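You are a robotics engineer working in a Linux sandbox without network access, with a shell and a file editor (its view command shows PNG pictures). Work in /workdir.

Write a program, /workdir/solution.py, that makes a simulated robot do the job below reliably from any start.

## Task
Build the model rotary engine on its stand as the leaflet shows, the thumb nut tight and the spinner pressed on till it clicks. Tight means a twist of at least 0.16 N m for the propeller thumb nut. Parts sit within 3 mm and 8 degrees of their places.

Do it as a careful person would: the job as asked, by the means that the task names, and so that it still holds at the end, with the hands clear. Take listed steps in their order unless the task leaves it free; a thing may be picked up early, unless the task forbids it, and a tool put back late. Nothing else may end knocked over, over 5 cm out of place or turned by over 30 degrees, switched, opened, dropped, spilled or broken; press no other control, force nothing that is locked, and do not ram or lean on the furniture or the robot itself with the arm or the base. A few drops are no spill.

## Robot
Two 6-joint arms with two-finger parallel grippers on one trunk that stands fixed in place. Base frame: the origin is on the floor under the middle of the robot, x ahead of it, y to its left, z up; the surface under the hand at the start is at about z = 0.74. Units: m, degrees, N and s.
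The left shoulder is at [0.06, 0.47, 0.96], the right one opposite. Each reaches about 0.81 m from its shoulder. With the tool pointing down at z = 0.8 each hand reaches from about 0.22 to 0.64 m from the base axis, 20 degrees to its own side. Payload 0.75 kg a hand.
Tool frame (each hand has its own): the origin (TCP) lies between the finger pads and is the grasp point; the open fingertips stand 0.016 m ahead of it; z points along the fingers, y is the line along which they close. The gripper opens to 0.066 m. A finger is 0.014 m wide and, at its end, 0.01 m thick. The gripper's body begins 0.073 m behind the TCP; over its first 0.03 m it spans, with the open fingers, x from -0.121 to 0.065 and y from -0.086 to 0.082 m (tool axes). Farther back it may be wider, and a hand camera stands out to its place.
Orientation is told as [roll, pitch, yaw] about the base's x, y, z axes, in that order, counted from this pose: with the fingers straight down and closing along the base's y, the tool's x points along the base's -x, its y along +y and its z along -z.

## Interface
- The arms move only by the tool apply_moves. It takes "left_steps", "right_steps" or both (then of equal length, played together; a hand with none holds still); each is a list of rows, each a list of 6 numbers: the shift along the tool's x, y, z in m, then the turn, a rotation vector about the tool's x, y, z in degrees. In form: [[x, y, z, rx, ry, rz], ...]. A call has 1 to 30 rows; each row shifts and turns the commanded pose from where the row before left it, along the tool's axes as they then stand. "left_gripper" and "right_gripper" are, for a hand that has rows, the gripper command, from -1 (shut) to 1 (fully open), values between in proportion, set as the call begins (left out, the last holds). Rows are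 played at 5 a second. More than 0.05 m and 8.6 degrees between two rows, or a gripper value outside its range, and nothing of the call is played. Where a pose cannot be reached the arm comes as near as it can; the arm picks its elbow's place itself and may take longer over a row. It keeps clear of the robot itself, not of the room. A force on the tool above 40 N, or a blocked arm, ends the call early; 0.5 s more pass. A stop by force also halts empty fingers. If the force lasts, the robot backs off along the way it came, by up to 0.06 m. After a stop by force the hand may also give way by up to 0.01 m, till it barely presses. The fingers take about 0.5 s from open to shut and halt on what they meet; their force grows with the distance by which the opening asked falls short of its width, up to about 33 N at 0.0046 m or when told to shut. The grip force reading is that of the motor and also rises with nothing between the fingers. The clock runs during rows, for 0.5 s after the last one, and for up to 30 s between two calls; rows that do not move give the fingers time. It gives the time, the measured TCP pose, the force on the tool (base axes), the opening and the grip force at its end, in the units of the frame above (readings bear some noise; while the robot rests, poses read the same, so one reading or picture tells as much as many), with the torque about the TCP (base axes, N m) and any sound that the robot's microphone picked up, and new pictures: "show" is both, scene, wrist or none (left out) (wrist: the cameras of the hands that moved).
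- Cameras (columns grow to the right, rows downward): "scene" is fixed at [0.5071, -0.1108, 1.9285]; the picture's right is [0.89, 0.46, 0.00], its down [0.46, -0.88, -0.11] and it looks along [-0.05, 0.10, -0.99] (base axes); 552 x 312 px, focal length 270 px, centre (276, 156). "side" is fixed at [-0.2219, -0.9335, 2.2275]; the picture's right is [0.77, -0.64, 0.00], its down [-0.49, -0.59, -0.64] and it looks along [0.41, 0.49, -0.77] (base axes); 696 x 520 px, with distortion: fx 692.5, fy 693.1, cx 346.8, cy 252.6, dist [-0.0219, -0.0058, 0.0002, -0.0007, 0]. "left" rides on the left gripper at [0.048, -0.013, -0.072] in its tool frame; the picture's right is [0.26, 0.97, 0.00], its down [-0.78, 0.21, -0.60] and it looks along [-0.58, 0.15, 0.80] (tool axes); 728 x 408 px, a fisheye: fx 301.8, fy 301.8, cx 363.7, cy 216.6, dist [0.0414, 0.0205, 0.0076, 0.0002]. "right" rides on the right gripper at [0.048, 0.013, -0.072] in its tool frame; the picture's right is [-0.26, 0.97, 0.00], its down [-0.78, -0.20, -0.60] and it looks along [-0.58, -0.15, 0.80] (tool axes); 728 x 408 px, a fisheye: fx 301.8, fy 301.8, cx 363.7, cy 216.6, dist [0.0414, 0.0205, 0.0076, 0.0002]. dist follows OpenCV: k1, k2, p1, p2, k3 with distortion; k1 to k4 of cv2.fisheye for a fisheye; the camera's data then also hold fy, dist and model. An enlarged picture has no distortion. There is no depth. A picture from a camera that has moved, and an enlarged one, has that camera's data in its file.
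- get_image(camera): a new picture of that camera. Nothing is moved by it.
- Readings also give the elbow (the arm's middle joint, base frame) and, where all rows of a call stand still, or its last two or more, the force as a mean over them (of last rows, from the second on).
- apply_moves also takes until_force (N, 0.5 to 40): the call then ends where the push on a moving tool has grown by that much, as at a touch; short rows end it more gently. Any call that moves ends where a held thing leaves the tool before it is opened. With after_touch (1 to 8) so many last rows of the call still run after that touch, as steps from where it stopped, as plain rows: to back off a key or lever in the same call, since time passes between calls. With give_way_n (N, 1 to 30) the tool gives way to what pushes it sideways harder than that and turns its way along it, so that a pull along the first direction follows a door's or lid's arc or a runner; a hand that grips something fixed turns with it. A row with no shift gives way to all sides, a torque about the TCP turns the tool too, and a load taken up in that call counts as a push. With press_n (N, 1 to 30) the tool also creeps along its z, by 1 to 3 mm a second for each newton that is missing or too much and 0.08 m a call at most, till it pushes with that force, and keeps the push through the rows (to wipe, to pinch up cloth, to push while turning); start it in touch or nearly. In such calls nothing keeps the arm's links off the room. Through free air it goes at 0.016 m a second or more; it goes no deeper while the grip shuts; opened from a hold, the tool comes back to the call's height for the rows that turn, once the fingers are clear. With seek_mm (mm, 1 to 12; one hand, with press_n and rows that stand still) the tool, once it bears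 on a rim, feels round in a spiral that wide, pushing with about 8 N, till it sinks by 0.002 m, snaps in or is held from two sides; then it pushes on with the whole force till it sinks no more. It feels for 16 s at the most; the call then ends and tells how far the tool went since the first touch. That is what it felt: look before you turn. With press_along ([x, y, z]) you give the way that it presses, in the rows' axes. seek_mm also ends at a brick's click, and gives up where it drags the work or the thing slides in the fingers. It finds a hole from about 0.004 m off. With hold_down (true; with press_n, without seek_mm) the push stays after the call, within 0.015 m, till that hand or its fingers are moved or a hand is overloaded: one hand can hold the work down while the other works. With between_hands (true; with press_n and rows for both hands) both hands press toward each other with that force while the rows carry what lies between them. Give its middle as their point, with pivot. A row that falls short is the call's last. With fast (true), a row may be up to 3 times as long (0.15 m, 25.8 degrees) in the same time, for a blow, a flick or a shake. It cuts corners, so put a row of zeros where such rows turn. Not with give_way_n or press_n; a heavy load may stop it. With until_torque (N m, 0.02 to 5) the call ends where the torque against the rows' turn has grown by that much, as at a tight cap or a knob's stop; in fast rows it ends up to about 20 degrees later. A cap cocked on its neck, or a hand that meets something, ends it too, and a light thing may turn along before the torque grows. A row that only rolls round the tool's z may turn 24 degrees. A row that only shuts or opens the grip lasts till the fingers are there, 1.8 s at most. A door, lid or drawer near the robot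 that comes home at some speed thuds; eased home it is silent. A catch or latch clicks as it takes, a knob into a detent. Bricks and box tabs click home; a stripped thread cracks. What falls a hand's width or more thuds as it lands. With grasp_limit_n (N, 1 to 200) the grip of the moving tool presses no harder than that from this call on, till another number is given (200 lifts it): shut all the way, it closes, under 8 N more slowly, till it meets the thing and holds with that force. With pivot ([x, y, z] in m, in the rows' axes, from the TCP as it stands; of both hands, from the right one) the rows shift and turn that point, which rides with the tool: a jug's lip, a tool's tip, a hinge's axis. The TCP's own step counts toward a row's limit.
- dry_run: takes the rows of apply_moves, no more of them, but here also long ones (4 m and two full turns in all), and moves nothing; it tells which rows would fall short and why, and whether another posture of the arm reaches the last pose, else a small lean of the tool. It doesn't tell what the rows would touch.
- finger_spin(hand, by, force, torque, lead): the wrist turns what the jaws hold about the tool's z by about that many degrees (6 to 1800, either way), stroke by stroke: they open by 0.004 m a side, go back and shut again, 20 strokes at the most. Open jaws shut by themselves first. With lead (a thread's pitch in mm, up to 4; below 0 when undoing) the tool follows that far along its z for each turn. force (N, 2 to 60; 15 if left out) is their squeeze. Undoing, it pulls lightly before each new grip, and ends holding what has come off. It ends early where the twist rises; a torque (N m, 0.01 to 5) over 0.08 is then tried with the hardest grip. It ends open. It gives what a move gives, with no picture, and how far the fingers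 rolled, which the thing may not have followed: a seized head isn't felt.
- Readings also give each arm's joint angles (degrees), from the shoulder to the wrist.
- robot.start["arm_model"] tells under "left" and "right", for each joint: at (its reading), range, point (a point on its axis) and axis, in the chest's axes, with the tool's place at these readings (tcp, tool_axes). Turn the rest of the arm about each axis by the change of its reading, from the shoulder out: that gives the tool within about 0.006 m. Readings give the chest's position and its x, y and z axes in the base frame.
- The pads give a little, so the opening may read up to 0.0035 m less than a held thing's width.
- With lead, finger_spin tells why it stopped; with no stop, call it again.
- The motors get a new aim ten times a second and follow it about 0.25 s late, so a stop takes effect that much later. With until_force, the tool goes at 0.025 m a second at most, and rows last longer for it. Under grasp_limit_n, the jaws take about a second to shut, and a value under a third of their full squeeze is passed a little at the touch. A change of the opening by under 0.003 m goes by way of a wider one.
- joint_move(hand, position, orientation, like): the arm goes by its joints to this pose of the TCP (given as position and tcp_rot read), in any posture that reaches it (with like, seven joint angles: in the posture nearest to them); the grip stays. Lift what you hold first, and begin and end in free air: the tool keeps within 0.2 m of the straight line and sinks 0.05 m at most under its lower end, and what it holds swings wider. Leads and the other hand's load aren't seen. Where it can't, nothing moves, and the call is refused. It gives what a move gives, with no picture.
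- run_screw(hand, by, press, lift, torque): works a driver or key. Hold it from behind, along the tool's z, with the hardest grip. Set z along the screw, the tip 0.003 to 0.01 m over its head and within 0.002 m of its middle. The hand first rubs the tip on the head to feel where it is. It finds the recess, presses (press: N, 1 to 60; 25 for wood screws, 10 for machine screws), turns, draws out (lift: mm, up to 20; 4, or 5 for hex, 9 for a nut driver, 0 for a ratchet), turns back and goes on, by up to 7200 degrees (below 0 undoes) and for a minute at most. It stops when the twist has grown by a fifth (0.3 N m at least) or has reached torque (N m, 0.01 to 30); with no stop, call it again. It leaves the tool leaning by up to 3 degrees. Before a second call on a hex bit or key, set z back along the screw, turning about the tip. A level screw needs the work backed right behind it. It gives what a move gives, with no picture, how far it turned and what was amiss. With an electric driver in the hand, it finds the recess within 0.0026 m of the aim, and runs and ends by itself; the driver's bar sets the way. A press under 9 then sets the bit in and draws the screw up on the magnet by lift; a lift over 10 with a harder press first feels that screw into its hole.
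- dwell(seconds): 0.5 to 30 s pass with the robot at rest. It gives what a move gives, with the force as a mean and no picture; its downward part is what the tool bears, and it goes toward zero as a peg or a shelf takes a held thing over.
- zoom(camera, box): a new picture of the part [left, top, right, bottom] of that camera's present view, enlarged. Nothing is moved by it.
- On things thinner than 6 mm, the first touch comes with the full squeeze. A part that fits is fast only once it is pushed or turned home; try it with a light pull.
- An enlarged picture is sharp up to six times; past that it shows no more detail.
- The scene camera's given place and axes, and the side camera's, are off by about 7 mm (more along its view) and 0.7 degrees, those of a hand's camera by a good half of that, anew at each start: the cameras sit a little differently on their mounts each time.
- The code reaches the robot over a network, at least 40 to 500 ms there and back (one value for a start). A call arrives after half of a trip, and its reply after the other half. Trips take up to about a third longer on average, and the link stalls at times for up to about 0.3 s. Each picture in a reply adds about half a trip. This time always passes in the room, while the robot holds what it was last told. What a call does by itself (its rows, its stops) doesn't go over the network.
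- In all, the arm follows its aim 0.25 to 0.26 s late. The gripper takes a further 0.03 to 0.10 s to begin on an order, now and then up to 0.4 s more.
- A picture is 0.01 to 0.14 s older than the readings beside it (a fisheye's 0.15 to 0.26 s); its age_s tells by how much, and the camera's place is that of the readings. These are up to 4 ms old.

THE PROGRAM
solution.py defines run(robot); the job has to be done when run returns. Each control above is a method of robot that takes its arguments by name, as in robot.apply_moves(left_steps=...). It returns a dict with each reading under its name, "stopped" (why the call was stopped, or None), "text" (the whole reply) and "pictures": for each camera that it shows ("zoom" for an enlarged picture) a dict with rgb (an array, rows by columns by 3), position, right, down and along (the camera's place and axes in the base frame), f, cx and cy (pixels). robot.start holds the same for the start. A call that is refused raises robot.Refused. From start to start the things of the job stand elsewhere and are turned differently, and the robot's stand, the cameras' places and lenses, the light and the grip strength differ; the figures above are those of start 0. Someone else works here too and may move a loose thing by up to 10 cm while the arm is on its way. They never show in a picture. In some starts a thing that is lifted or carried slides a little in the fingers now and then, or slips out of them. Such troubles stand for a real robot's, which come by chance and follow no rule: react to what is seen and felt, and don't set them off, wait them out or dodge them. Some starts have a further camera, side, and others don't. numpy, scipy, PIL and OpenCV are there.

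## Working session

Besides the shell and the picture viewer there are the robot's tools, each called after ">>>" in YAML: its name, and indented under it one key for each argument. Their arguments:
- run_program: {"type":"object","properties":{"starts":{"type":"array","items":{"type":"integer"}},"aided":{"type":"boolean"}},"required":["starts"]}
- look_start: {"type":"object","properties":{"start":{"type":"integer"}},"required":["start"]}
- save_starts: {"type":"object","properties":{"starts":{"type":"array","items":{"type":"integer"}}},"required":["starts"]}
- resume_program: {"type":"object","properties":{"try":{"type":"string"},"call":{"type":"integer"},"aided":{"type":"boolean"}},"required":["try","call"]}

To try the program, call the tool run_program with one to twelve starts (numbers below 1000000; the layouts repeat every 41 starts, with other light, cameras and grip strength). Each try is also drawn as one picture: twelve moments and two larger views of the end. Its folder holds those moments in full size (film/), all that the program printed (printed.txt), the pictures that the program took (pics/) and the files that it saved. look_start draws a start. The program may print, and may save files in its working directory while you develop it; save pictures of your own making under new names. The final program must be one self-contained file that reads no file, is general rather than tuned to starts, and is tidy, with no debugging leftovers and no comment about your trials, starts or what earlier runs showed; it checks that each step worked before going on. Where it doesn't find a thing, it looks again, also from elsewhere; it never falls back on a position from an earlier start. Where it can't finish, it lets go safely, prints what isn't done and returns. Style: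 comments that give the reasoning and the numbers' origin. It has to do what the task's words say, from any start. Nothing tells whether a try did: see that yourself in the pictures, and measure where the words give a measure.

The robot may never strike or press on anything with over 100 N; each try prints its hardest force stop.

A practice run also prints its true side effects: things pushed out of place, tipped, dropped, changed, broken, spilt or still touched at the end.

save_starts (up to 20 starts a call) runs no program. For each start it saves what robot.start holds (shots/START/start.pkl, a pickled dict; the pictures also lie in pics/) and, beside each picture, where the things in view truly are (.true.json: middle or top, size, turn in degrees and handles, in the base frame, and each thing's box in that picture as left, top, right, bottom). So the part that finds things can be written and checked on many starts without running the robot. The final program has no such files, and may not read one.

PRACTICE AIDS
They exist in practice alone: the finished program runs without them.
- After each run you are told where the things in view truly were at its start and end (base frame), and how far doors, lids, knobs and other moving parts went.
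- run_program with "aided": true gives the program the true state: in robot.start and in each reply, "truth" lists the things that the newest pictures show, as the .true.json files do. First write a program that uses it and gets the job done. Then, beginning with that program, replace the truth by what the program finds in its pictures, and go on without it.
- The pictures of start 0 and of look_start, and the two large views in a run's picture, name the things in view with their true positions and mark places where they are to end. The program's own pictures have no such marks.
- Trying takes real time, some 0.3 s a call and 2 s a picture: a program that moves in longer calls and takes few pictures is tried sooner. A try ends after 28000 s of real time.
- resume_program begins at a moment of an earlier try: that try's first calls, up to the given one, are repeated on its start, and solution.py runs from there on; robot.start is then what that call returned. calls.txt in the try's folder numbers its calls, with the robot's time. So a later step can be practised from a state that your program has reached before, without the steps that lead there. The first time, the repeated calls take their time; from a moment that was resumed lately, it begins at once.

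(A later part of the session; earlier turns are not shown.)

```bash
cd /workdir && ls && wc -l src/*.py && cat build.py && cat dev_solution.py && cat t36.py t37.py
```

```text
__pycache__
an1.pkl
an1.py
an2.py
an3.py
an4.py
an5.py
build.py
data.py
dev.py
dev2.py
dev3.py
dev_solution.py
dimfit.py
e40.py
e41.py
e42.py
e43.py
ed.py
final.py
lay.py
lg.sh
m1.py
m2.py
m3.py
m4.py
m5.py
m6.py
m7.py
mem.log
mvfit.py
n1.txt
n2.txt
o1.txt
o2.txt
p1.py
p2.py
p3.py
p4.py
pics
plot.py
pv.py
runs
sheet.py
shots
side3.npy
solution.py
src
src_026
src_027
src_030
src_033
src_033b
start0
stats.py
t1.py
t10.py
t11.py
t12.py
t13.py
t14.py
t15.py
t16.py
t17.py
t2.py
t20.py
t21.py
t22.py
t23.py
t24.py
t25.py
t26.py
t27.py
t3.py
t30.py
t31.py
t32.py
t33.py
t34.py
t35.py
t36.py
t37.py
t4.py
t5.py
t6.py
t7.py
t8.py
t9.py
v
x1.py
x2.py
   111 src/a_geom.py
   150 src/b_grid.py
   443 src/c_arm.py
   252 src/d_shape.py
   227 src/e_parts.py
    31 src/f_survey.py
   370 src/g_find.py
   151 src/h_bench.py
   406 src/i_plan.py
   565 src/j_hands.py
   248 src/k_build.py
   221 src/l_top.py
  3175 total
"""concatenates src/ into final.py without the dev lines"""
import glob,re
out=[]
for f in sorted(glob.glob('/workdir/src/?_*.py')):
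    L=[l for l in open(f).read().split('\n') if not l.rstrip().endswith('#dev') and not re.match(r'from [a-z]_\w+ import \*',l)]
    out.append('\n'.join(L).strip('\n'))
s=re.sub(r'\n{4,}','\n\n\n','\n\n\n'.join(out))+'\n'
s=re.sub(r'\n\n\n(    +\S)',r'\n\n\1',s)
head=open('/workdir/header.txt').read() if glob.glob('/workdir/header.txt') else ''
open('/workdir/final.py','w').write(head+s); compile(s,'final','exec'); print(len(s.split('\n')),'lines; longest',max(map(len,s.split('\n'))))
import sys; sys.path.insert(0,'/workdir')
from dev3 import *
import l_top, dev3
l_top.save=save
@guarded
def run(robot):
    HOOKS['log']=dev3._log; HOOKS['show']=dev3._show; l_top.print=lambda *a:(dev3._log(*a),print(*a))
    ST['robot']=Proxy(robot); l_top.run(ST['robot'])
from t35 import *
from t33 import view
job=ck('033*492','survey'); b=job.bench
t=[t for t in b.loose(CYLINDER) if t.middle[0]>.59 and t.middle[1]<.05][0]; o=[t for t in b.loose(CYLINDER) if t.middle[0]>.59 and t.middle[1]>.05][0]; b.things.remove(o)
t0=time.time(); print(desc(choose(b,job.arms,t,spots(b,t))),time.time()-t0)
HOOKS['log']=lambda *a,**k:print(*a)
# wide model searches on logged views
def test(run,name,ix,ref,about,reach=3*MM,held=True):
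    job=ck(run,name); L=pickle.load(open(glob.glob('runs/'+run)[0]+'/views.pkl','rb')); vs=[view(L[i]) for i in ix]
    for v in vs: job.arms[v.side=='left'].q=v.q; job.arms[v.side=='left'].opening=v.opening
    if held: n,T=L[ix[0]]['things'][0]; vs=[v.without(KINDS[n].sketch,T) for v in vs]
    r=job.bench.all(ref)[0]; t0=time.time(); print(run,ix,job.find_model(r,vs,job.on_axis(about),r.pose,reach),'%.1fs'%(time.time()-t0))
    return L
test('033*503','propeller_boss',(375,374),STAND,140); test('033*503','propeller',(421,420),STAND,140); test('033*496','mounting_ring',(63,62),STAND,140)
L=pickle.load(open(glob.glob('runs/033*496')[0]+'/views.pkl','rb')); ix=[i for i,d in enumerate(L) if d['tag']=='stand' and i>324][:2]
test('033*496','cylinder_8',ix,STAND,80,9*MM,False)
import sys; 
from t35 import *
job=ck('033*492','survey'); b=job.bench
t=[t for t in b.loose(CYLINDER) if t.middle[0]>.59 and t.middle[1]<.05][0]; o=[t for t in b.loose(CYLINDER) if t.middle[0]>.59 and t.middle[1]>.05][0]; b.things.remove(o)
og,g,c=grasps_of(CYLINDER); print(b.middle,b.leaflet,b.stand.pose[:3,3]/MM)
for arm in job.arms:
    st=c+arm.strain(t.pose@og)+slant(t.pose@og); sp=Space(b,arm,[t]); ix=np.argsort(st); ix=ix[np.isfinite(st[ix])]
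    R=[(sp.approach(t.pose@og[i],opening_for(CYLINDER,og[i]),0*Z)/MM,i) for i in ix]
    print(arm.side,len(ix))
    for r,i in sorted(R)[::-1][:5]:
        T=t.pose@og[i]; op=opening_for(CYLINDER,og[i]); print('  ',i,'%.1f'%st[i],'room %.1f'%r,np.round(T[:3,2],2),np.round(T[:3,1],2),'obst %.1f'%(Obstacles.hand(sp,T,op)/MM),'tips %.1f'%(b.headroom(fingertips(T,op)).min()/MM),'body %.1f'%(b.headroom(apply(T,BODY_CORNERS[arm.side])).min()/MM))
```

```bash
cd /workdir && cat src/j_hands.py
```

```text
from i_plan import *

# ---------------------------------------------------------------- looking round, and handling one thing


def extent(thing, margin, whole=False):
    """Points round the part of a thing that matters in a close picture."""
    if whole or thing.kind is CYLINDER:
        points = thing.cloud()[::7]
    else:
        points = apply(thing.pose, thing.kind.radius * radial(np.arange(16) * np.pi / 8) + np.arange(16)[:, None] % 2 * Z * thing.kind.height)
    return (points[:, None] + margin * np.r_[np.eye(3), -np.eye(3)]).reshape(-1, 3)


def spine(arm, q):
    """Points along an arm from its tool to its elbow."""
    here, _, joints = arm.true_chain(q)
    return np.r_[np.linspace(here[:3, 3], joints[4], 4), np.linspace(joints[4], joints[2], 4)]


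class Hands:
    """Both arms at the bench. One thing is held at a time; grip is its pose in the holder's tool frame."""

    def __init__(self, robot):
        self.robot, self.sounds = robot, []
        self.arms = [Arm(robot, side, pose(Z * MAT_HEIGHT), self.sounds) for side in ('right', 'left')]
        self.bench = self.holder = self.held = self.grip = None
        self.guide = None       # the pose in which the held thing sits on a shaft or in a slot, while it does

    def other(self, arm):
        return self.arms[arm is self.arms[0]]

    @property
    def stand(self):
        return self.bench.stand

    @staticmethod
    def parking(arm):
        return hand_down([0.3, np.sign(arm.shoulder[1]) * 0.47, 0.25])

    # ---- the first look round

    def survey(self):
        """Looks over the mat with each hand's camera in turn. The same pictures teach each arm its errors."""
        for arm in self.arms:
            arm.jump(arm.solve(self.parking(arm)))
        middle = None
        for _ in range(3):
            if middle is None:
                cameras = [name for name in ('scene', 'side') if name in self.robot.start['pictures']]
                middle = find_mat([self.robot.get_image(camera=name)['pictures'][name] for name in cameras])
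        if middle is None:
            raise Trouble('the mat is not to be seen')
        views, stands = [], []
        for arm in self.arms:
            way, own = np.sign(arm.shoulder[1]), []
            # Swinging the hand between pictures tells the camera's seat from the joints' offsets.
            for x, y, swing in ((-1, 2, 40), (-1, 1, -70), (-1, 0, 0), (1, 0, 30), (1, 1, -40), (1, 2, 70)):
                arm.follow(arm.line(arm.looking(middle + [0.1 * x, 0.19 * y * way, 0], 0.36, -way * swing * DEG)), learn=True, still=3)
                own.append(wide_view(arm))
                arm.sight(own[-1])
            arm.follow(arm.line(self.parking(arm)))
            if len(arm.sightings) < 4:
                raise Trouble('the %s camera does not show the grid' % arm.side)
            arm.calibrate()
            for view in own:
                arm.place(view)
            stands += Bench(middle).search(own, [STAND])
            views += own
        if len(stands) < 2:
            raise Trouble('the stand is not to be seen')
        # Each arm knows its place only up to whole squares; the stand ties the two together.
        self.arms[1].shift_frame(np.round((stands[0].middle - stands[1].middle) / GRID) * GRID * [1, 1, 0])
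        for view in views:
            self.arms[view.side == 'left'].place(view)
            view.__dict__.pop('fingers', None)
        self.bench = Bench(middle, self.arms)
        self.bench.measure(views)
        self.bench.search(views)
        if not self.bench.all(STAND):
            raise Trouble('the stand is not to be seen')
        self.stand.placed = True
        for view in views: show('survey', view)  #dev
        for t in self.bench.things: log(t.kind.name, t.pose[:3, 3] / MM, 'yaw %.0f tilt %.0f merit %.2f' % (heading(t.pose) / DEG, t.tilt / DEG, t.merit), level=1)  #dev

    def survey_twice(self):
        """A look round that fails is begun anew, once, with the arms' errors forgotten."""
        try:
            self.survey()
        except Trouble:
            for arm in self.arms:
                arm.errors, arm.sightings, arm.calibrated = 0 * arm.errors, [], False
            self.survey()

    # ---- moving about

    def go(self, arm, T, opening=None):
        """Takes a hand to a pose in free air, after sending the other one aside if it is in the way."""
        goal, other = arm.solve(T, 0), self.other(arm)
        if goal is None:
            raise Trouble('a place is out of the %s arm\'s reach' % arm.side)
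        swept = np.concatenate([spine(arm, q) for q in np.linspace(arm.q, goal, 8)])
        if (norm(swept[:, None] - spine(other, other.q)).min() < 0.19 and other is not self.holder
                and norm(gap(other.tool(), self.parking(other))[:3]) > 0.05):
            self.travel(other, other.solve(self.parking(other)))
        self.travel(arm, goal, opening)

    def travel(self, arm, goal, opening=None):
        loaded = arm is self.holder
        space = Space(self.bench, arm, [self.held], self.other(arm))
        path = space.route(goal, max(arm.opening, opening or 0), apply(self.grip, self.held.kind.cloud[::3]) if loaded else None)
        arm.follow(path, learn=True, opening=opening, still=2)
        self.check(arm)
        if np.abs(arm.q - goal).max() > 3 * DEG:        # a joint's limit on the way has reset the commanded pose
            log('  astray', (arm.q - goal) / DEG)  #dev
            arm.jump(goal)
            self.check(arm)

    def slipped(self):
        return self.holder.opening < width_of(self.held.kind) - 12 * MM

    def check(self, arm):
        if arm is self.holder and self.slipped():
            raise Trouble('the %s slipped out of the fingers' % self.held.kind.name)
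        if arm.stopped:
            raise Trouble('the %s arm was stopped: %s' % (arm.side, arm.stopped))

    def shift(self, arm, by, **options):
        """A straight move nearby."""
        T = shifted(arm.tool(), by)
        arm.follow(arm.line(T, 10 * MM) or [arm.toward(T, arm.q)], **options)
        self.check(arm)

    def take_bearings(self, arm):
        """Sights the mat's grid from the present posture, since an arm's errors change with its posture."""
        grid = self.bench.middle + np.stack(np.meshgrid(*[np.arange(-size, size, 0.02) for size in MAT_SIZE / 2], 0), -1).reshape(-1, 3)
        local = apply(inv(arm.tool()), grid)
        seen = apply(inv(arm.camera()), grid)
        pixels, size = to_pixels(arm.lens, seen), np.array(arm.lens['rgb'].shape[1::-1])
        clear = (np.all((pixels > 0) & (pixels < size), 1) & (unit(seen)[:, 2] > 0.5)
                 & ~fingers_shape(arm.opening).hides(local, arm.camera_seat()[:3, 3]))
        if clear.sum() > 30:
            middle = np.clip(np.average(pixels[clear], 0, norm(seen[clear]) ** -3), 140, size - 140)
            view, before = arm.zoom([*(middle - 140), *(middle + 140)]), arm.tool()
            ok = arm.sight(view)
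            log('  bearings', arm.side, ok, gap(before, arm.tool()) / U, gap(arm.camera(), arm.sightings[-1][1]) / U, level=1); show('bearings', view)  #dev

    def face(self, arm, point, distance, lean=0.0, aside=0.0):
        """Turns a camera onto a point, from farther off where the hand would come too near to something."""
        space = Space(self.bench, arm, [self.held])
        for more in (0, 0.04, 0.08, 0.13):
            T = arm.looking(point, distance + more, 0, lean, aside)
            if T is not None and space.hand(T, FULL_OPENING) > 20 * MM:
                if norm(gap(arm.tool(), T)) > 0.03:
                    self.go(arm, T, FULL_OPENING)
                return True
        return False

    def watch(self, worker, points, poses, load=None):
        """Sets the other hand's camera where it sees some points past the working hand, at the first of its poses.

        It keeps clear of that hand in all of them. Each camera tells least along its own line of sight,
        so the two best look square to each other. load is the held thing's shape, if that may hide the points.
        """
        arm, middle = self.other(worker), points.mean(0)
        screen = self.bench.model(self.stand).add(fingers_shape(worker.opening), poses[0]).add(BODIES[worker.side], poses[0])
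        if load:
            screen.add(load, poses[0] @ self.grip)
        own = unit(((poses[0] @ worker.seat)[:3, 3] - middle)[:2])
        space = Space(self.bench, arm, [self.held], more=[apply(T, HAND_CLOUDS[worker.side]) for T in [worker.tool(), *poses]])
        spines = np.concatenate([spine(worker, worker.rough(T)) for T in poses])
        options = [arm.looking(middle, distance, 0, lean * DEG, aside * DEG) for distance in (0.22, 0.28, 0.36, 0.46)
                   for lean in (35, 50, 60, 70) for aside in (-40, -20, 0, 20, 40)]
        options = [T for T in options if T is not None]
        sight = unit(apply(inv(arm.tool()), middle) - arm.seat[:3, 3])
        options += [arm.tool()] * int(sight @ unit([0, 0, 0.085] - arm.seat[:3, 3]) > np.cos(12 * DEG))

        def cost(T):
            eye = (T @ arm.seat)[:3, 3]
            return (5 * screen.hides(points, eye, 0.0).mean() + 3 * (unit((eye - middle)[:2]) @ own) ** 2 + 5 * norm(eye - middle)
                    + 2 * unit(eye - middle)[2] ** 2 + 0.2 * min(arm.strain(T), 5) + 0.5 * (norm(gap(arm.tool(), T)) > 0.01))

        for T in sorted(options, key=cost):
            if space.hand(T, FULL_OPENING) > 25 * MM and norm(spine(arm, arm.rough(T))[:, None] - spines).min() > 0.16:
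                eye = (T @ arm.seat)[:3, 3]; log('  watch', unit(eye - middle), '%.2f' % norm(eye - middle), 'own', own, 'hidden %.2f' % screen.hides(points, eye, 0.0).mean(), level=1)  #dev
                if norm(gap(arm.tool(), T)) > 0.01:
                    self.travel(arm, arm.solve(T, 0), FULL_OPENING)
                return

    # ---- one thing

    def nearest(self, point):
        return min(self.arms, key=lambda arm: norm((point - arm.shoulder)[:2]))

    def inspect(self, thing):
        """Measures a loose thing from two sides. Returns it, or None if it is no longer there."""
        kind, views, arm, model, before = thing.kind, [], self.nearest(thing.middle), self.bench.model(), thing
        distance = 0.3 if kind is PROPELLER else 0.2

        @functools.cache
        def hidden(aside):      # by the model
            T = arm.looking(thing.middle, distance, 0, 8 * DEG, aside * DEG)
            return 1 if T is None else model.hides(thing.cloud()[::9], (T @ arm.seat)[:3, 3], 3 * MM).mean()

        for aside in min(((-18, 18), (-30, 0), (0, 30), (-45, -18), (18, 45)), key=lambda pair: round(5 * sum(map(hidden, pair)))):
            if self.face(arm, thing.middle, distance, 8 * DEG, aside * DEG):
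                self.take_bearings(arm)
                views.append(arm.zoom_on(extent(thing, 25 * MM, kind is PROPELLER)))
        for view in views:
            arm.place(view)
        views = [view.without(model, np.eye(4)) for view in views]
        self.bench.things.remove(thing)
        found = self.bench.search(views, [kind]) if views else []
        for view in views: show('inspect', view, *found)  #dev
        if not found:
            return None
        thing = min(found, key=lambda new: norm(new.middle - thing.middle))
        if kind is CYLINDER:
            exact = fit_cylinder(views, [thing.pose] + [before.pose] * int(norm(before.middle - thing.middle) < 15 * MM), True)
            thing.pose, thing.spread = exact.pose, exact.spread
        self.bench.search(views, [PEDESTAL, PEG])
        log(' inspect', kind.name, thing.pose[:3, 3] / MM, 'z', thing.pose[:3, 2], 'merit %.2f' % thing.merit)  #dev
        return thing

    def scan(self, kind, points, distance):
        """Looks at places on the bench from above till one more of a kind turns up."""
        views = []
        for point in points:
            arm = self.nearest(point)
            if self.face(arm, point, distance):
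                view = wide_view(arm)
                arm.sight(view)
                views.append(view.without(self.bench.model(), np.eye(4)))
                show('scan', views[-1])  #dev
                found = self.bench.search(views[-3:], [kind])
                if found:
                    return found[0]
        return None

    def look_for(self, kind, thing=None):
        """Finds a loose thing afresh: where it was last seen, then round that place, then all over the mat."""
        x, y = np.meshgrid([-0.1, 0.1], [-0.36, -0.18, 0, 0.18, 0.36])
        everywhere = self.bench.middle + np.c_[x.ravel(), y.ravel(), 0 * x.ravel()]
        last = self.bench.middle if thing is None else thing.middle * [1, 1, 0]
        near = last + 0.09 * np.r_[[0 * Z], radial(np.arange(4) * 90 * DEG)] * (thing is not None)
        for points, distance in (((), 0), (near, 0.36), (sorted(everywhere, key=lambda p: norm(p - last)), 0.28)):
            thing = thing or self.scan(kind, points, distance)
            thing = thing and self.inspect(thing)
            if thing:
                return thing
        raise Trouble('the %s is nowhere to be seen' % kind.name)

    def grasp(self, arm, thing, grasp):
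        kind, way, back = thing.kind, way_out(thing.pose @ grasp), backing(thing.kind, thing.pose, grasp)
        self.go(arm, shifted(thing.pose @ grasp, back + 35 * MM * way), opening_for(kind, grasp))
        self.take_bearings(arm)
        # A last look, with the camera of the hand that grasps: the errors of that arm then cancel.
        view, before = arm.zoom_on(extent(thing, 8 * MM)), thing.pose
        thing.spread = spread_of([1.5 * MM, 1.5 * MM, 0.5 * MM], np.array([0.5, 0.5, 1]) * DEG)
        share = thing.measure(view, 3 * MM)
        log(' before', gap(before, thing.pose) / U, 'share %.2f' % share, level=1)  #dev
        show('before', view, thing)  #dev
        if share < 0.25:
            raise Trouble('the %s has been moved' % kind.name)
        T = thing.pose @ grasp
        arm.settle(shifted(T, back + (kind.height + 12 * MM) * way), 0.8 * MM, 6 * MM)
        left = arm.sink(shifted(T, back), way=way)
        self.check(arm)
        if left > (5 if kind is CYLINDER else 3) * MM:
            raise Trouble('the fingers do not get down beside the %s' % kind.name)
        if kind in CHORDS:
            for share in (0.6, 1):
                arm.creep(gap(arm.tool(), T)[:3] * [share, share, 0], learn=False)
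        if kind is COVER:       # so flat that a fingertip's leading corner meets it only with the other one on the mat
            arm.sink(shifted(T, -2 * MM * Z), 2.5 * MM)
        log(' at grasp', gap(T, arm.tool()) / U, level=1)  #dev
        arm.send([], opening=0, still=4)
        log(' shut', '%.1f' % (arm.opening / MM), arm.squeeze, gap(T, arm.tool()) / U, level=1)  #dev
        self.holder, self.held, self.grip, thing.placed = arm, thing, inv(arm.tool()) @ thing.pose, False
        self.check(arm)

    def pick(self, arm, thing, grasp):
        self.grasp(arm, thing, grasp)
< truncated lines 284-315 >
... MM, reach], np.array([3, 4, 2]) * DEG, tool[:3, :3])
                trial.share = np.mean([trial.measure(view, reach, hiding, kind.shape if reach < 1.1 * MM else None)
                                       for view, hiding in zip(views, others)])
            return trial

        fits = [fitted(expected, (1.5 * MM, 1 * MM)), fitted(expected, (3 * MM, 1 * MM))]
        pad = apply(tool, TIP - 4 * MM * Z)
        if kind is CYLINDER and new:        # it rolls and swings till the pads lie on two of its flats
            seeds = [expected @ spun(X * angle * DEG) for angle in range(-30, 31, 5)]
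            seeds.sort(key=lambda T: -self.held.seen(views, T, 1 * MM, CYLINDER_ENDS))
            fits += [fitted(T, (2 * MM, 1 * MM)) for T in seeds[:2]]
            skew = wrap(np.arctan2(*tool[1::-1, 1]) - heading(expected), 180 * DEG)
            swing = skew - np.sign(skew) * 90 * DEG
            if 10 * DEG < abs(swing) < 55 * DEG:
                seeds = [pose(pad, turn(Z * swing * share)) @ pose(-pad) @ expected @ pose(X * along * MM)
                         for share in np.arange(0.3, 1.1, 0.05) for along in (-4, -2, 0, 2, 4)]
                seeds.sort(key=lambda T: -self.held.seen(views, T, 1.5 * MM))
                fits += [fitted(T, (3 * MM, 1 * MM)) for T in seeds[:4]]
        if max(fit.share for fit in fits) < 0.6:
            seeds = [pose(pad + tool[:3, :3] @ [x * MM, 0, z * MM], turn(tool[:3, 1] * angle * DEG)) @ pose(-pad) @ expected
                     for x in range(-9, 10, 3) for z in range(-6, 10, 3) for angle in range(-14, 15, 7)]
            seeds.sort(key=lambda T: -self.held.seen(views[-1:], T, 1.5 * MM))
            fits += [fitted(T, (3 * MM, 1 * MM)) for T in seeds[:4]]
        best = max(fits, key=lambda fit: fit.share)
        if best.share > 0.3:
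            self.grip = inv(tool) @ best.pose
        log(' grip', gap(expected, best.pose) / U, np.array([fit.share for fit in fits]), 'opening %.1f' % (self.holder.opening / MM), 'lean %.0f' % (lean_of(inv(self.grip)) / DEG) if kind is CYLINDER else '', apply(inv(self.grip), TIP) / MM, level=1 - new)  #dev
        if new: show('grip', views[0], self.carried())  #dev
        return best.share > 0.3

    def relate(self, reference, focus, anchor):
        """Measures the held thing against a part of the model, with both hands' cameras. Says whether both showed.

        Each picture shows both, so the arms' errors cancel. The other hand's picture is first set right by the held thing.
        """
        points = np.r_[extent(self.carried(), 10 * MM), focus]
        side, own = self.other(self.holder).zoom_on(points), self.holder.zoom_on(points)
        seen = self.find_grip([own])
        if self.align(side, self.carried(), self.held.middle):
            self.find_grip([own, side])
        views = [view.without(self.held.kind.sketch, self.carried().pose) for view in (own, side)]
        found = self.find_model(reference, views, focus.mean(0), anchor)
        for view in (side, own): show('relate', view, self.carried(), reference)  #dev
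        return found and seen

    def align(self, view, thing, about, more=()):
        """Shifts a view till a thing in it lies at its known pose, and says whether that worked."""
        fit, hiding = Thing(thing.kind, thing.pose, None), self.occluders(view, thing) + list(more)
        fit.slide_to_fit([view], [hiding], np.array(square_to(unit(about - view.pose[:3, 3]))), 5 * MM)
        for reach in (1.2 * MM, 0.8 * MM):
            fit.spread = spread_of(2 * MM, (0.01 if thing.placed else 0.5) * DEG)
            share = fit.measure(view, reach, hiding, thing.kind.shape, about)
        log('  align', view.side, (fit.middle - thing.middle) / MM, 'share %.2f' % share, level=1)  #dev
        if share > 0.35:
            view.pose = shifted(view.pose, thing.middle - fit.middle)
        view.doubt = spread_of(2 * MM * (share <= 0.35), 0)
        return share > 0.35

    def find_model(self, reference, views, about, anchor, reach=3 * MM):
        """Follows the model by one of its parts, for the stand is heavy but loose. Says whether that part showed.

        The search begins at the same anchor each time, so that one wrong fit can't lead on to a worse one.
        It reaches farther only after a poor fit, and then has to do clearly better.
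        """
        others = [self.occluders(view, reference) for view in views]

        def fitted(*reaches):
            trial = Thing(reference.kind, anchor, None)
            for distance in reaches:
                trial.slide_to_fit(views, others, np.array([X, Y]), distance, 0.1)
            for distance in (0.8 * MM, 0.6 * MM):
                trial.spread = spread_of(0.4 * MM, np.array([0.01, 0.01, 1]) * DEG)
                found = [trial.measure(view, distance, hiding, about=about) for view, hiding in zip(views, others)]
            return trial, found

        if not views:
            return False
        fit, shares = fitted(reach)
        if np.mean(shares) < 0.5:
            wide = fitted(3.5 * reach, 2 * MM)
            fit, shares = wide if np.mean(wide[1]) > np.mean(shares) + 0.12 else (fit, shares)
        step, level = gap(reference.pose, fit.pose), reference.pose[2, 3] - 1 * MM
        log('  model', gap(anchor, fit.pose)[[0, 1, 2, 5]] / U[[0, 1, 2, 5]], np.array(shares), level=1)  #dev
        if max(shares) < 0.4:
            return False
        # The parts above turn with this one; it has some play on those below.
        turned = pose(reference.pose[:3, 3]) @ spun(Z * step[5]) @ pose(-reference.pose[:3, 3])
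        for part in self.bench.things:
            if part.placed:
                part.pose = shifted(turned @ part.pose if part.pose[2, 3] > level else part.pose, step[:3] * [1, 1, 0])
        if self.held:       # the model's height is known, so a difference there is the arm's
            self.grip = inv(self.holder.tool()) @ shifted(self.carried().pose, -Z * step[2])
        return True

    def look_round(self, points):
        """Two pictures of some points of the model, slantwise and from different sides."""
        views, arm = [], self.nearest(self.stand.middle)
        for aside in (-25 * DEG, 25 * DEG):
            if self.face(arm, points.mean(0), 0.27, 40 * DEG, aside):
                self.take_bearings(arm)
                views.append(arm.zoom_on(points))
        return views

    def find_stand(self):
        """Measures the stand anew with empty hands, and searches the mat for it if it has been moved far."""
        for far in (False, True):
            stand = self.stand
            if far:
                arm, views = self.nearest(stand.middle), []
                for aside in (-15 * DEG, 15 * DEG):
                    if self.face(arm, stand.middle, 0.45, 0, aside):
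                        views.append(wide_view(arm))
                for moved in Bench(self.bench.middle).search(views, [STAND]):
                    turned = wrap(heading(moved.pose) - heading(stand.pose), 120 * DEG)
                    change = pose(moved.pose[:3, 3] * [1, 1, 0]) @ spun(Z * turned) @ pose(-stand.pose[:3, 3] * [1, 1, 0])
                    for part in self.bench.things:
                        part.pose = change @ part.pose if part.placed else part.pose
            views = self.look_round(np.r_[extent(stand, 10 * MM), [stand.middle + Z * SHAFT_TOP * MM]])
            found = self.find_model(stand, views, stand.middle + 80 * MM * Z, stand.pose, 9 * MM)
            for view in views: show('stand', view, stand)  #dev
            if found:
                return
        raise Trouble('the stand is not to be seen')

    def let_go(self, T):
        """Opens, takes the hand clear, and notes the thing as lying at a pose."""
        arm, thing = self.holder, self.held
        back = backing(thing.kind, self.carried().pose, inv(self.grip))
        placed = self.guide is not None and self.carried().pose[2, 3] < self.guide[2, 3] - 6 * MM      # too deep to fall off
        arm.follow([arm.q], opening=opening_for(thing.kind, inv(self.grip)), still=3)
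        thing.pose, thing.placed = T, placed
        self.holder = self.held = self.guide = None
        if thing.kind in CHORDS:
            self.shift(arm, back + 1 * MM * Z, still=1)
        self.shift(arm, 30 * MM * way_out(arm.tool()))

    def recover(self):
        """After a mishap: lifts the hands clear, and lays what is still held on the mat."""
        for arm in self.arms:
            arm.send([])
            if arm is self.holder and self.slipped():
                self.carried().pose[2, 3] = 0
                self.holder = self.held = self.guide = None
            if arm is self.holder and self.guide is not None:
                clear = (SHAFT_TOP + 10) * MM if self.held.kind is not CYLINDER else CRANKCASE.seat + 45 * MM
                path = arm.line(self.tool_for(shifted(self.guide, Z * (clear - self.guide[2, 3]))), 6 * MM)
                arm.follow(path or [arm.q], still=2)
                self.guide = None
            lowest = (self.carried().cloud() if arm is self.holder else apply(arm.tool(), TIP[None]))[:, 2].min()
            near = norm((arm.tool()[:2, 3] - self.stand.pose[:2, 3])) < 0.12
            rise = min((SHAFT_TOP + 10 if near else 40) * MM - lowest, 60 * MM)
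            if rise > 0:
                way = Z if arm is self.holder else way_out(arm.tool())
                arm.follow([arm.toward(shifted(arm.tool(), by * way), arm.q) for by in np.linspace(0, rise, 7)[1:]], still=2)
            arm.jump(arm.aim.clip(arm.low, arm.high))
        if self.holder:
            self.find_grip([self.holder.zoom_on(extent(self.carried(), 15 * MM))], True)
            self.put_down()

    def askew(self, goal):
        """A goal on the mat for a thing that sits crooked in the fingers: an upright hand lets go as it touches."""
        kind = self.held.kind
        T = hand_down(0 * Z, heading(goal.seat) - heading(hand_down(0 * Z) @ self.grip)) @ self.grip
        by = (apply(goal.seat, kind.middle) - apply(T, kind.middle)) * [1, 1, 0] + Z * (0.5 * MM - apply(T, kind.cloud)[:, 2].min())
        return Goal(shifted(T, by), goal.cost, goal.rise, goal.seat, True)

    def put_down(self, wanted=()):
        """Lays the held thing on a free spot, from which one of the moves wanted is easy."""
        arm, thing = self.holder, self.carried()
        goals = spots(self.bench, thing, wanted)
        move = (choose(self.bench, [arm], thing, goals, inv(self.grip), limit=80)
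                or choose(self.bench, [arm], thing, [self.askew(goal) for goal in goals], inv(self.grip), limit=80))
        if move is None:
            raise Trouble('there is no free spot for the %s' % thing.kind.name)
        self.go(arm, self.tool_for(shifted(move.goal.pose, 28 * MM * Z)))
        self.take_bearings(arm)
        self.find_grip([arm.zoom_on(extent(self.carried(), 12 * MM))])
        arm.settle(self.tool_for(shifted(move.goal.pose, 14 * MM * Z)), 2 * MM, 4 * MM, 2 * DEG)
        arm.sink(self.tool_for(move.goal.pose), 5 * MM, 0.3 * MM)
        self.check(arm)
        log(' put down', gap(move.goal.seat, self.carried().pose) / U)  #dev
        self.let_go(move.goal.seat)

    def make_room(self, thing, depth=2):
        """Moves away a loose thing that keeps the hands from this one, or else this one itself."""
        bare = copy.copy(self.bench)
        bare.things = [other for other in self.bench.things if other is thing or other not in self.bench.loose()]
        move = choose(bare, self.arms, thing, spots(self.bench, thing)) if depth else None
        if move:
            T, opening = thing.pose @ move.grasp, opening_for(thing.kind, move.grasp)
            hand = apply(T, HAND_CLOUDS[move.arm.side])
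            for other in self.bench.loose():
                bare.things = [other]
                if other is not thing and Space(bare, move.arm).approach(T, opening, backing(thing.kind, thing.pose, move.grasp)) < 0.5 * MM:
                    self.bench.reserved = hand[hand[:, 2] < 40 * MM]
                    return self.move_aside(other, depth - 1)
            return self.move_aside(thing, depth - 1)
        raise Trouble('no hand can take the %s as it lies' % thing.kind.name)

    def move_aside(self, thing, depth=2):
        """Lays a thing on a free spot, after whatever is in the way of that."""
        for _ in range(5):
            thing = self.look_for(thing.kind, thing)
            upper = depth and self.bench.lying_on(thing)
            move = None if upper else choose(self.bench, self.arms, thing, spots(self.bench, thing))
            if move:
                self.pick(move.arm, thing, move.grasp)
                return self.put_down()
            if upper:
                self.move_aside(upper, depth - 1)
            else:
                self.make_room(thing, depth)
        raise Trouble('the %s is in the way and stays hemmed in' % thing.kind.name)

    def clear_site(self):
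        """Moves away what the model would overshadow. If that keeps failing, the building gets its chance without."""
        for _ in range(9 if self.bench.setbacks < 3 else 0):
            things = [thing for thing in self.bench.loose() if thing.kind not in (RING, INTAKE)
                      and (self.bench.overshadowed(thing.cloud()) or shut_in(self.bench, self.arms, thing))]
            if not things:
                break
            self.move_aside(max(things, key=lambda thing: norm(thing.middle - self.stand.middle)))

    def fetch(self, kind, thing, goals):
        """Takes a thing in a grasp that reaches one of the goals, and returns that goal.

        Where no grasp serves both ends well, the thing is first laid elsewhere, or otherwise, on the mat.
        """
        for _ in range(8):
            thing = self.look_for(kind, thing)
            upper = self.bench.lying_on(thing)
            if upper:
                self.move_aside(upper)
                continue
            move, relay = choose(self.bench, self.arms, thing, goals), None
            wanted = functools.cache(lambda: [move for arm in self.arms
                                              if (move := choose(self.bench, [arm], thing, goals, picking=False))])
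            if (move is None or move.cost > 6) and wanted():
                relay = choose(self.bench, self.arms, thing, spots(self.bench, thing, wanted()),
                               limit=move.cost - 3 if move else 60)
                relay = None if move and relay and relay.cost > move.cost - 3 else relay
            if not (move or relay):
                self.make_room(thing)
                continue
            self.pick((relay or move).arm, thing, (relay or move).grasp)
            move = None if relay else choose(self.bench, [self.holder], thing, goals, inv(self.grip))
            if move:
                return move.goal
            self.bench.setbacks += not relay
            self.put_down(wanted())
        raise Trouble('no grasp brings the %s to its place' % kind.name)
```

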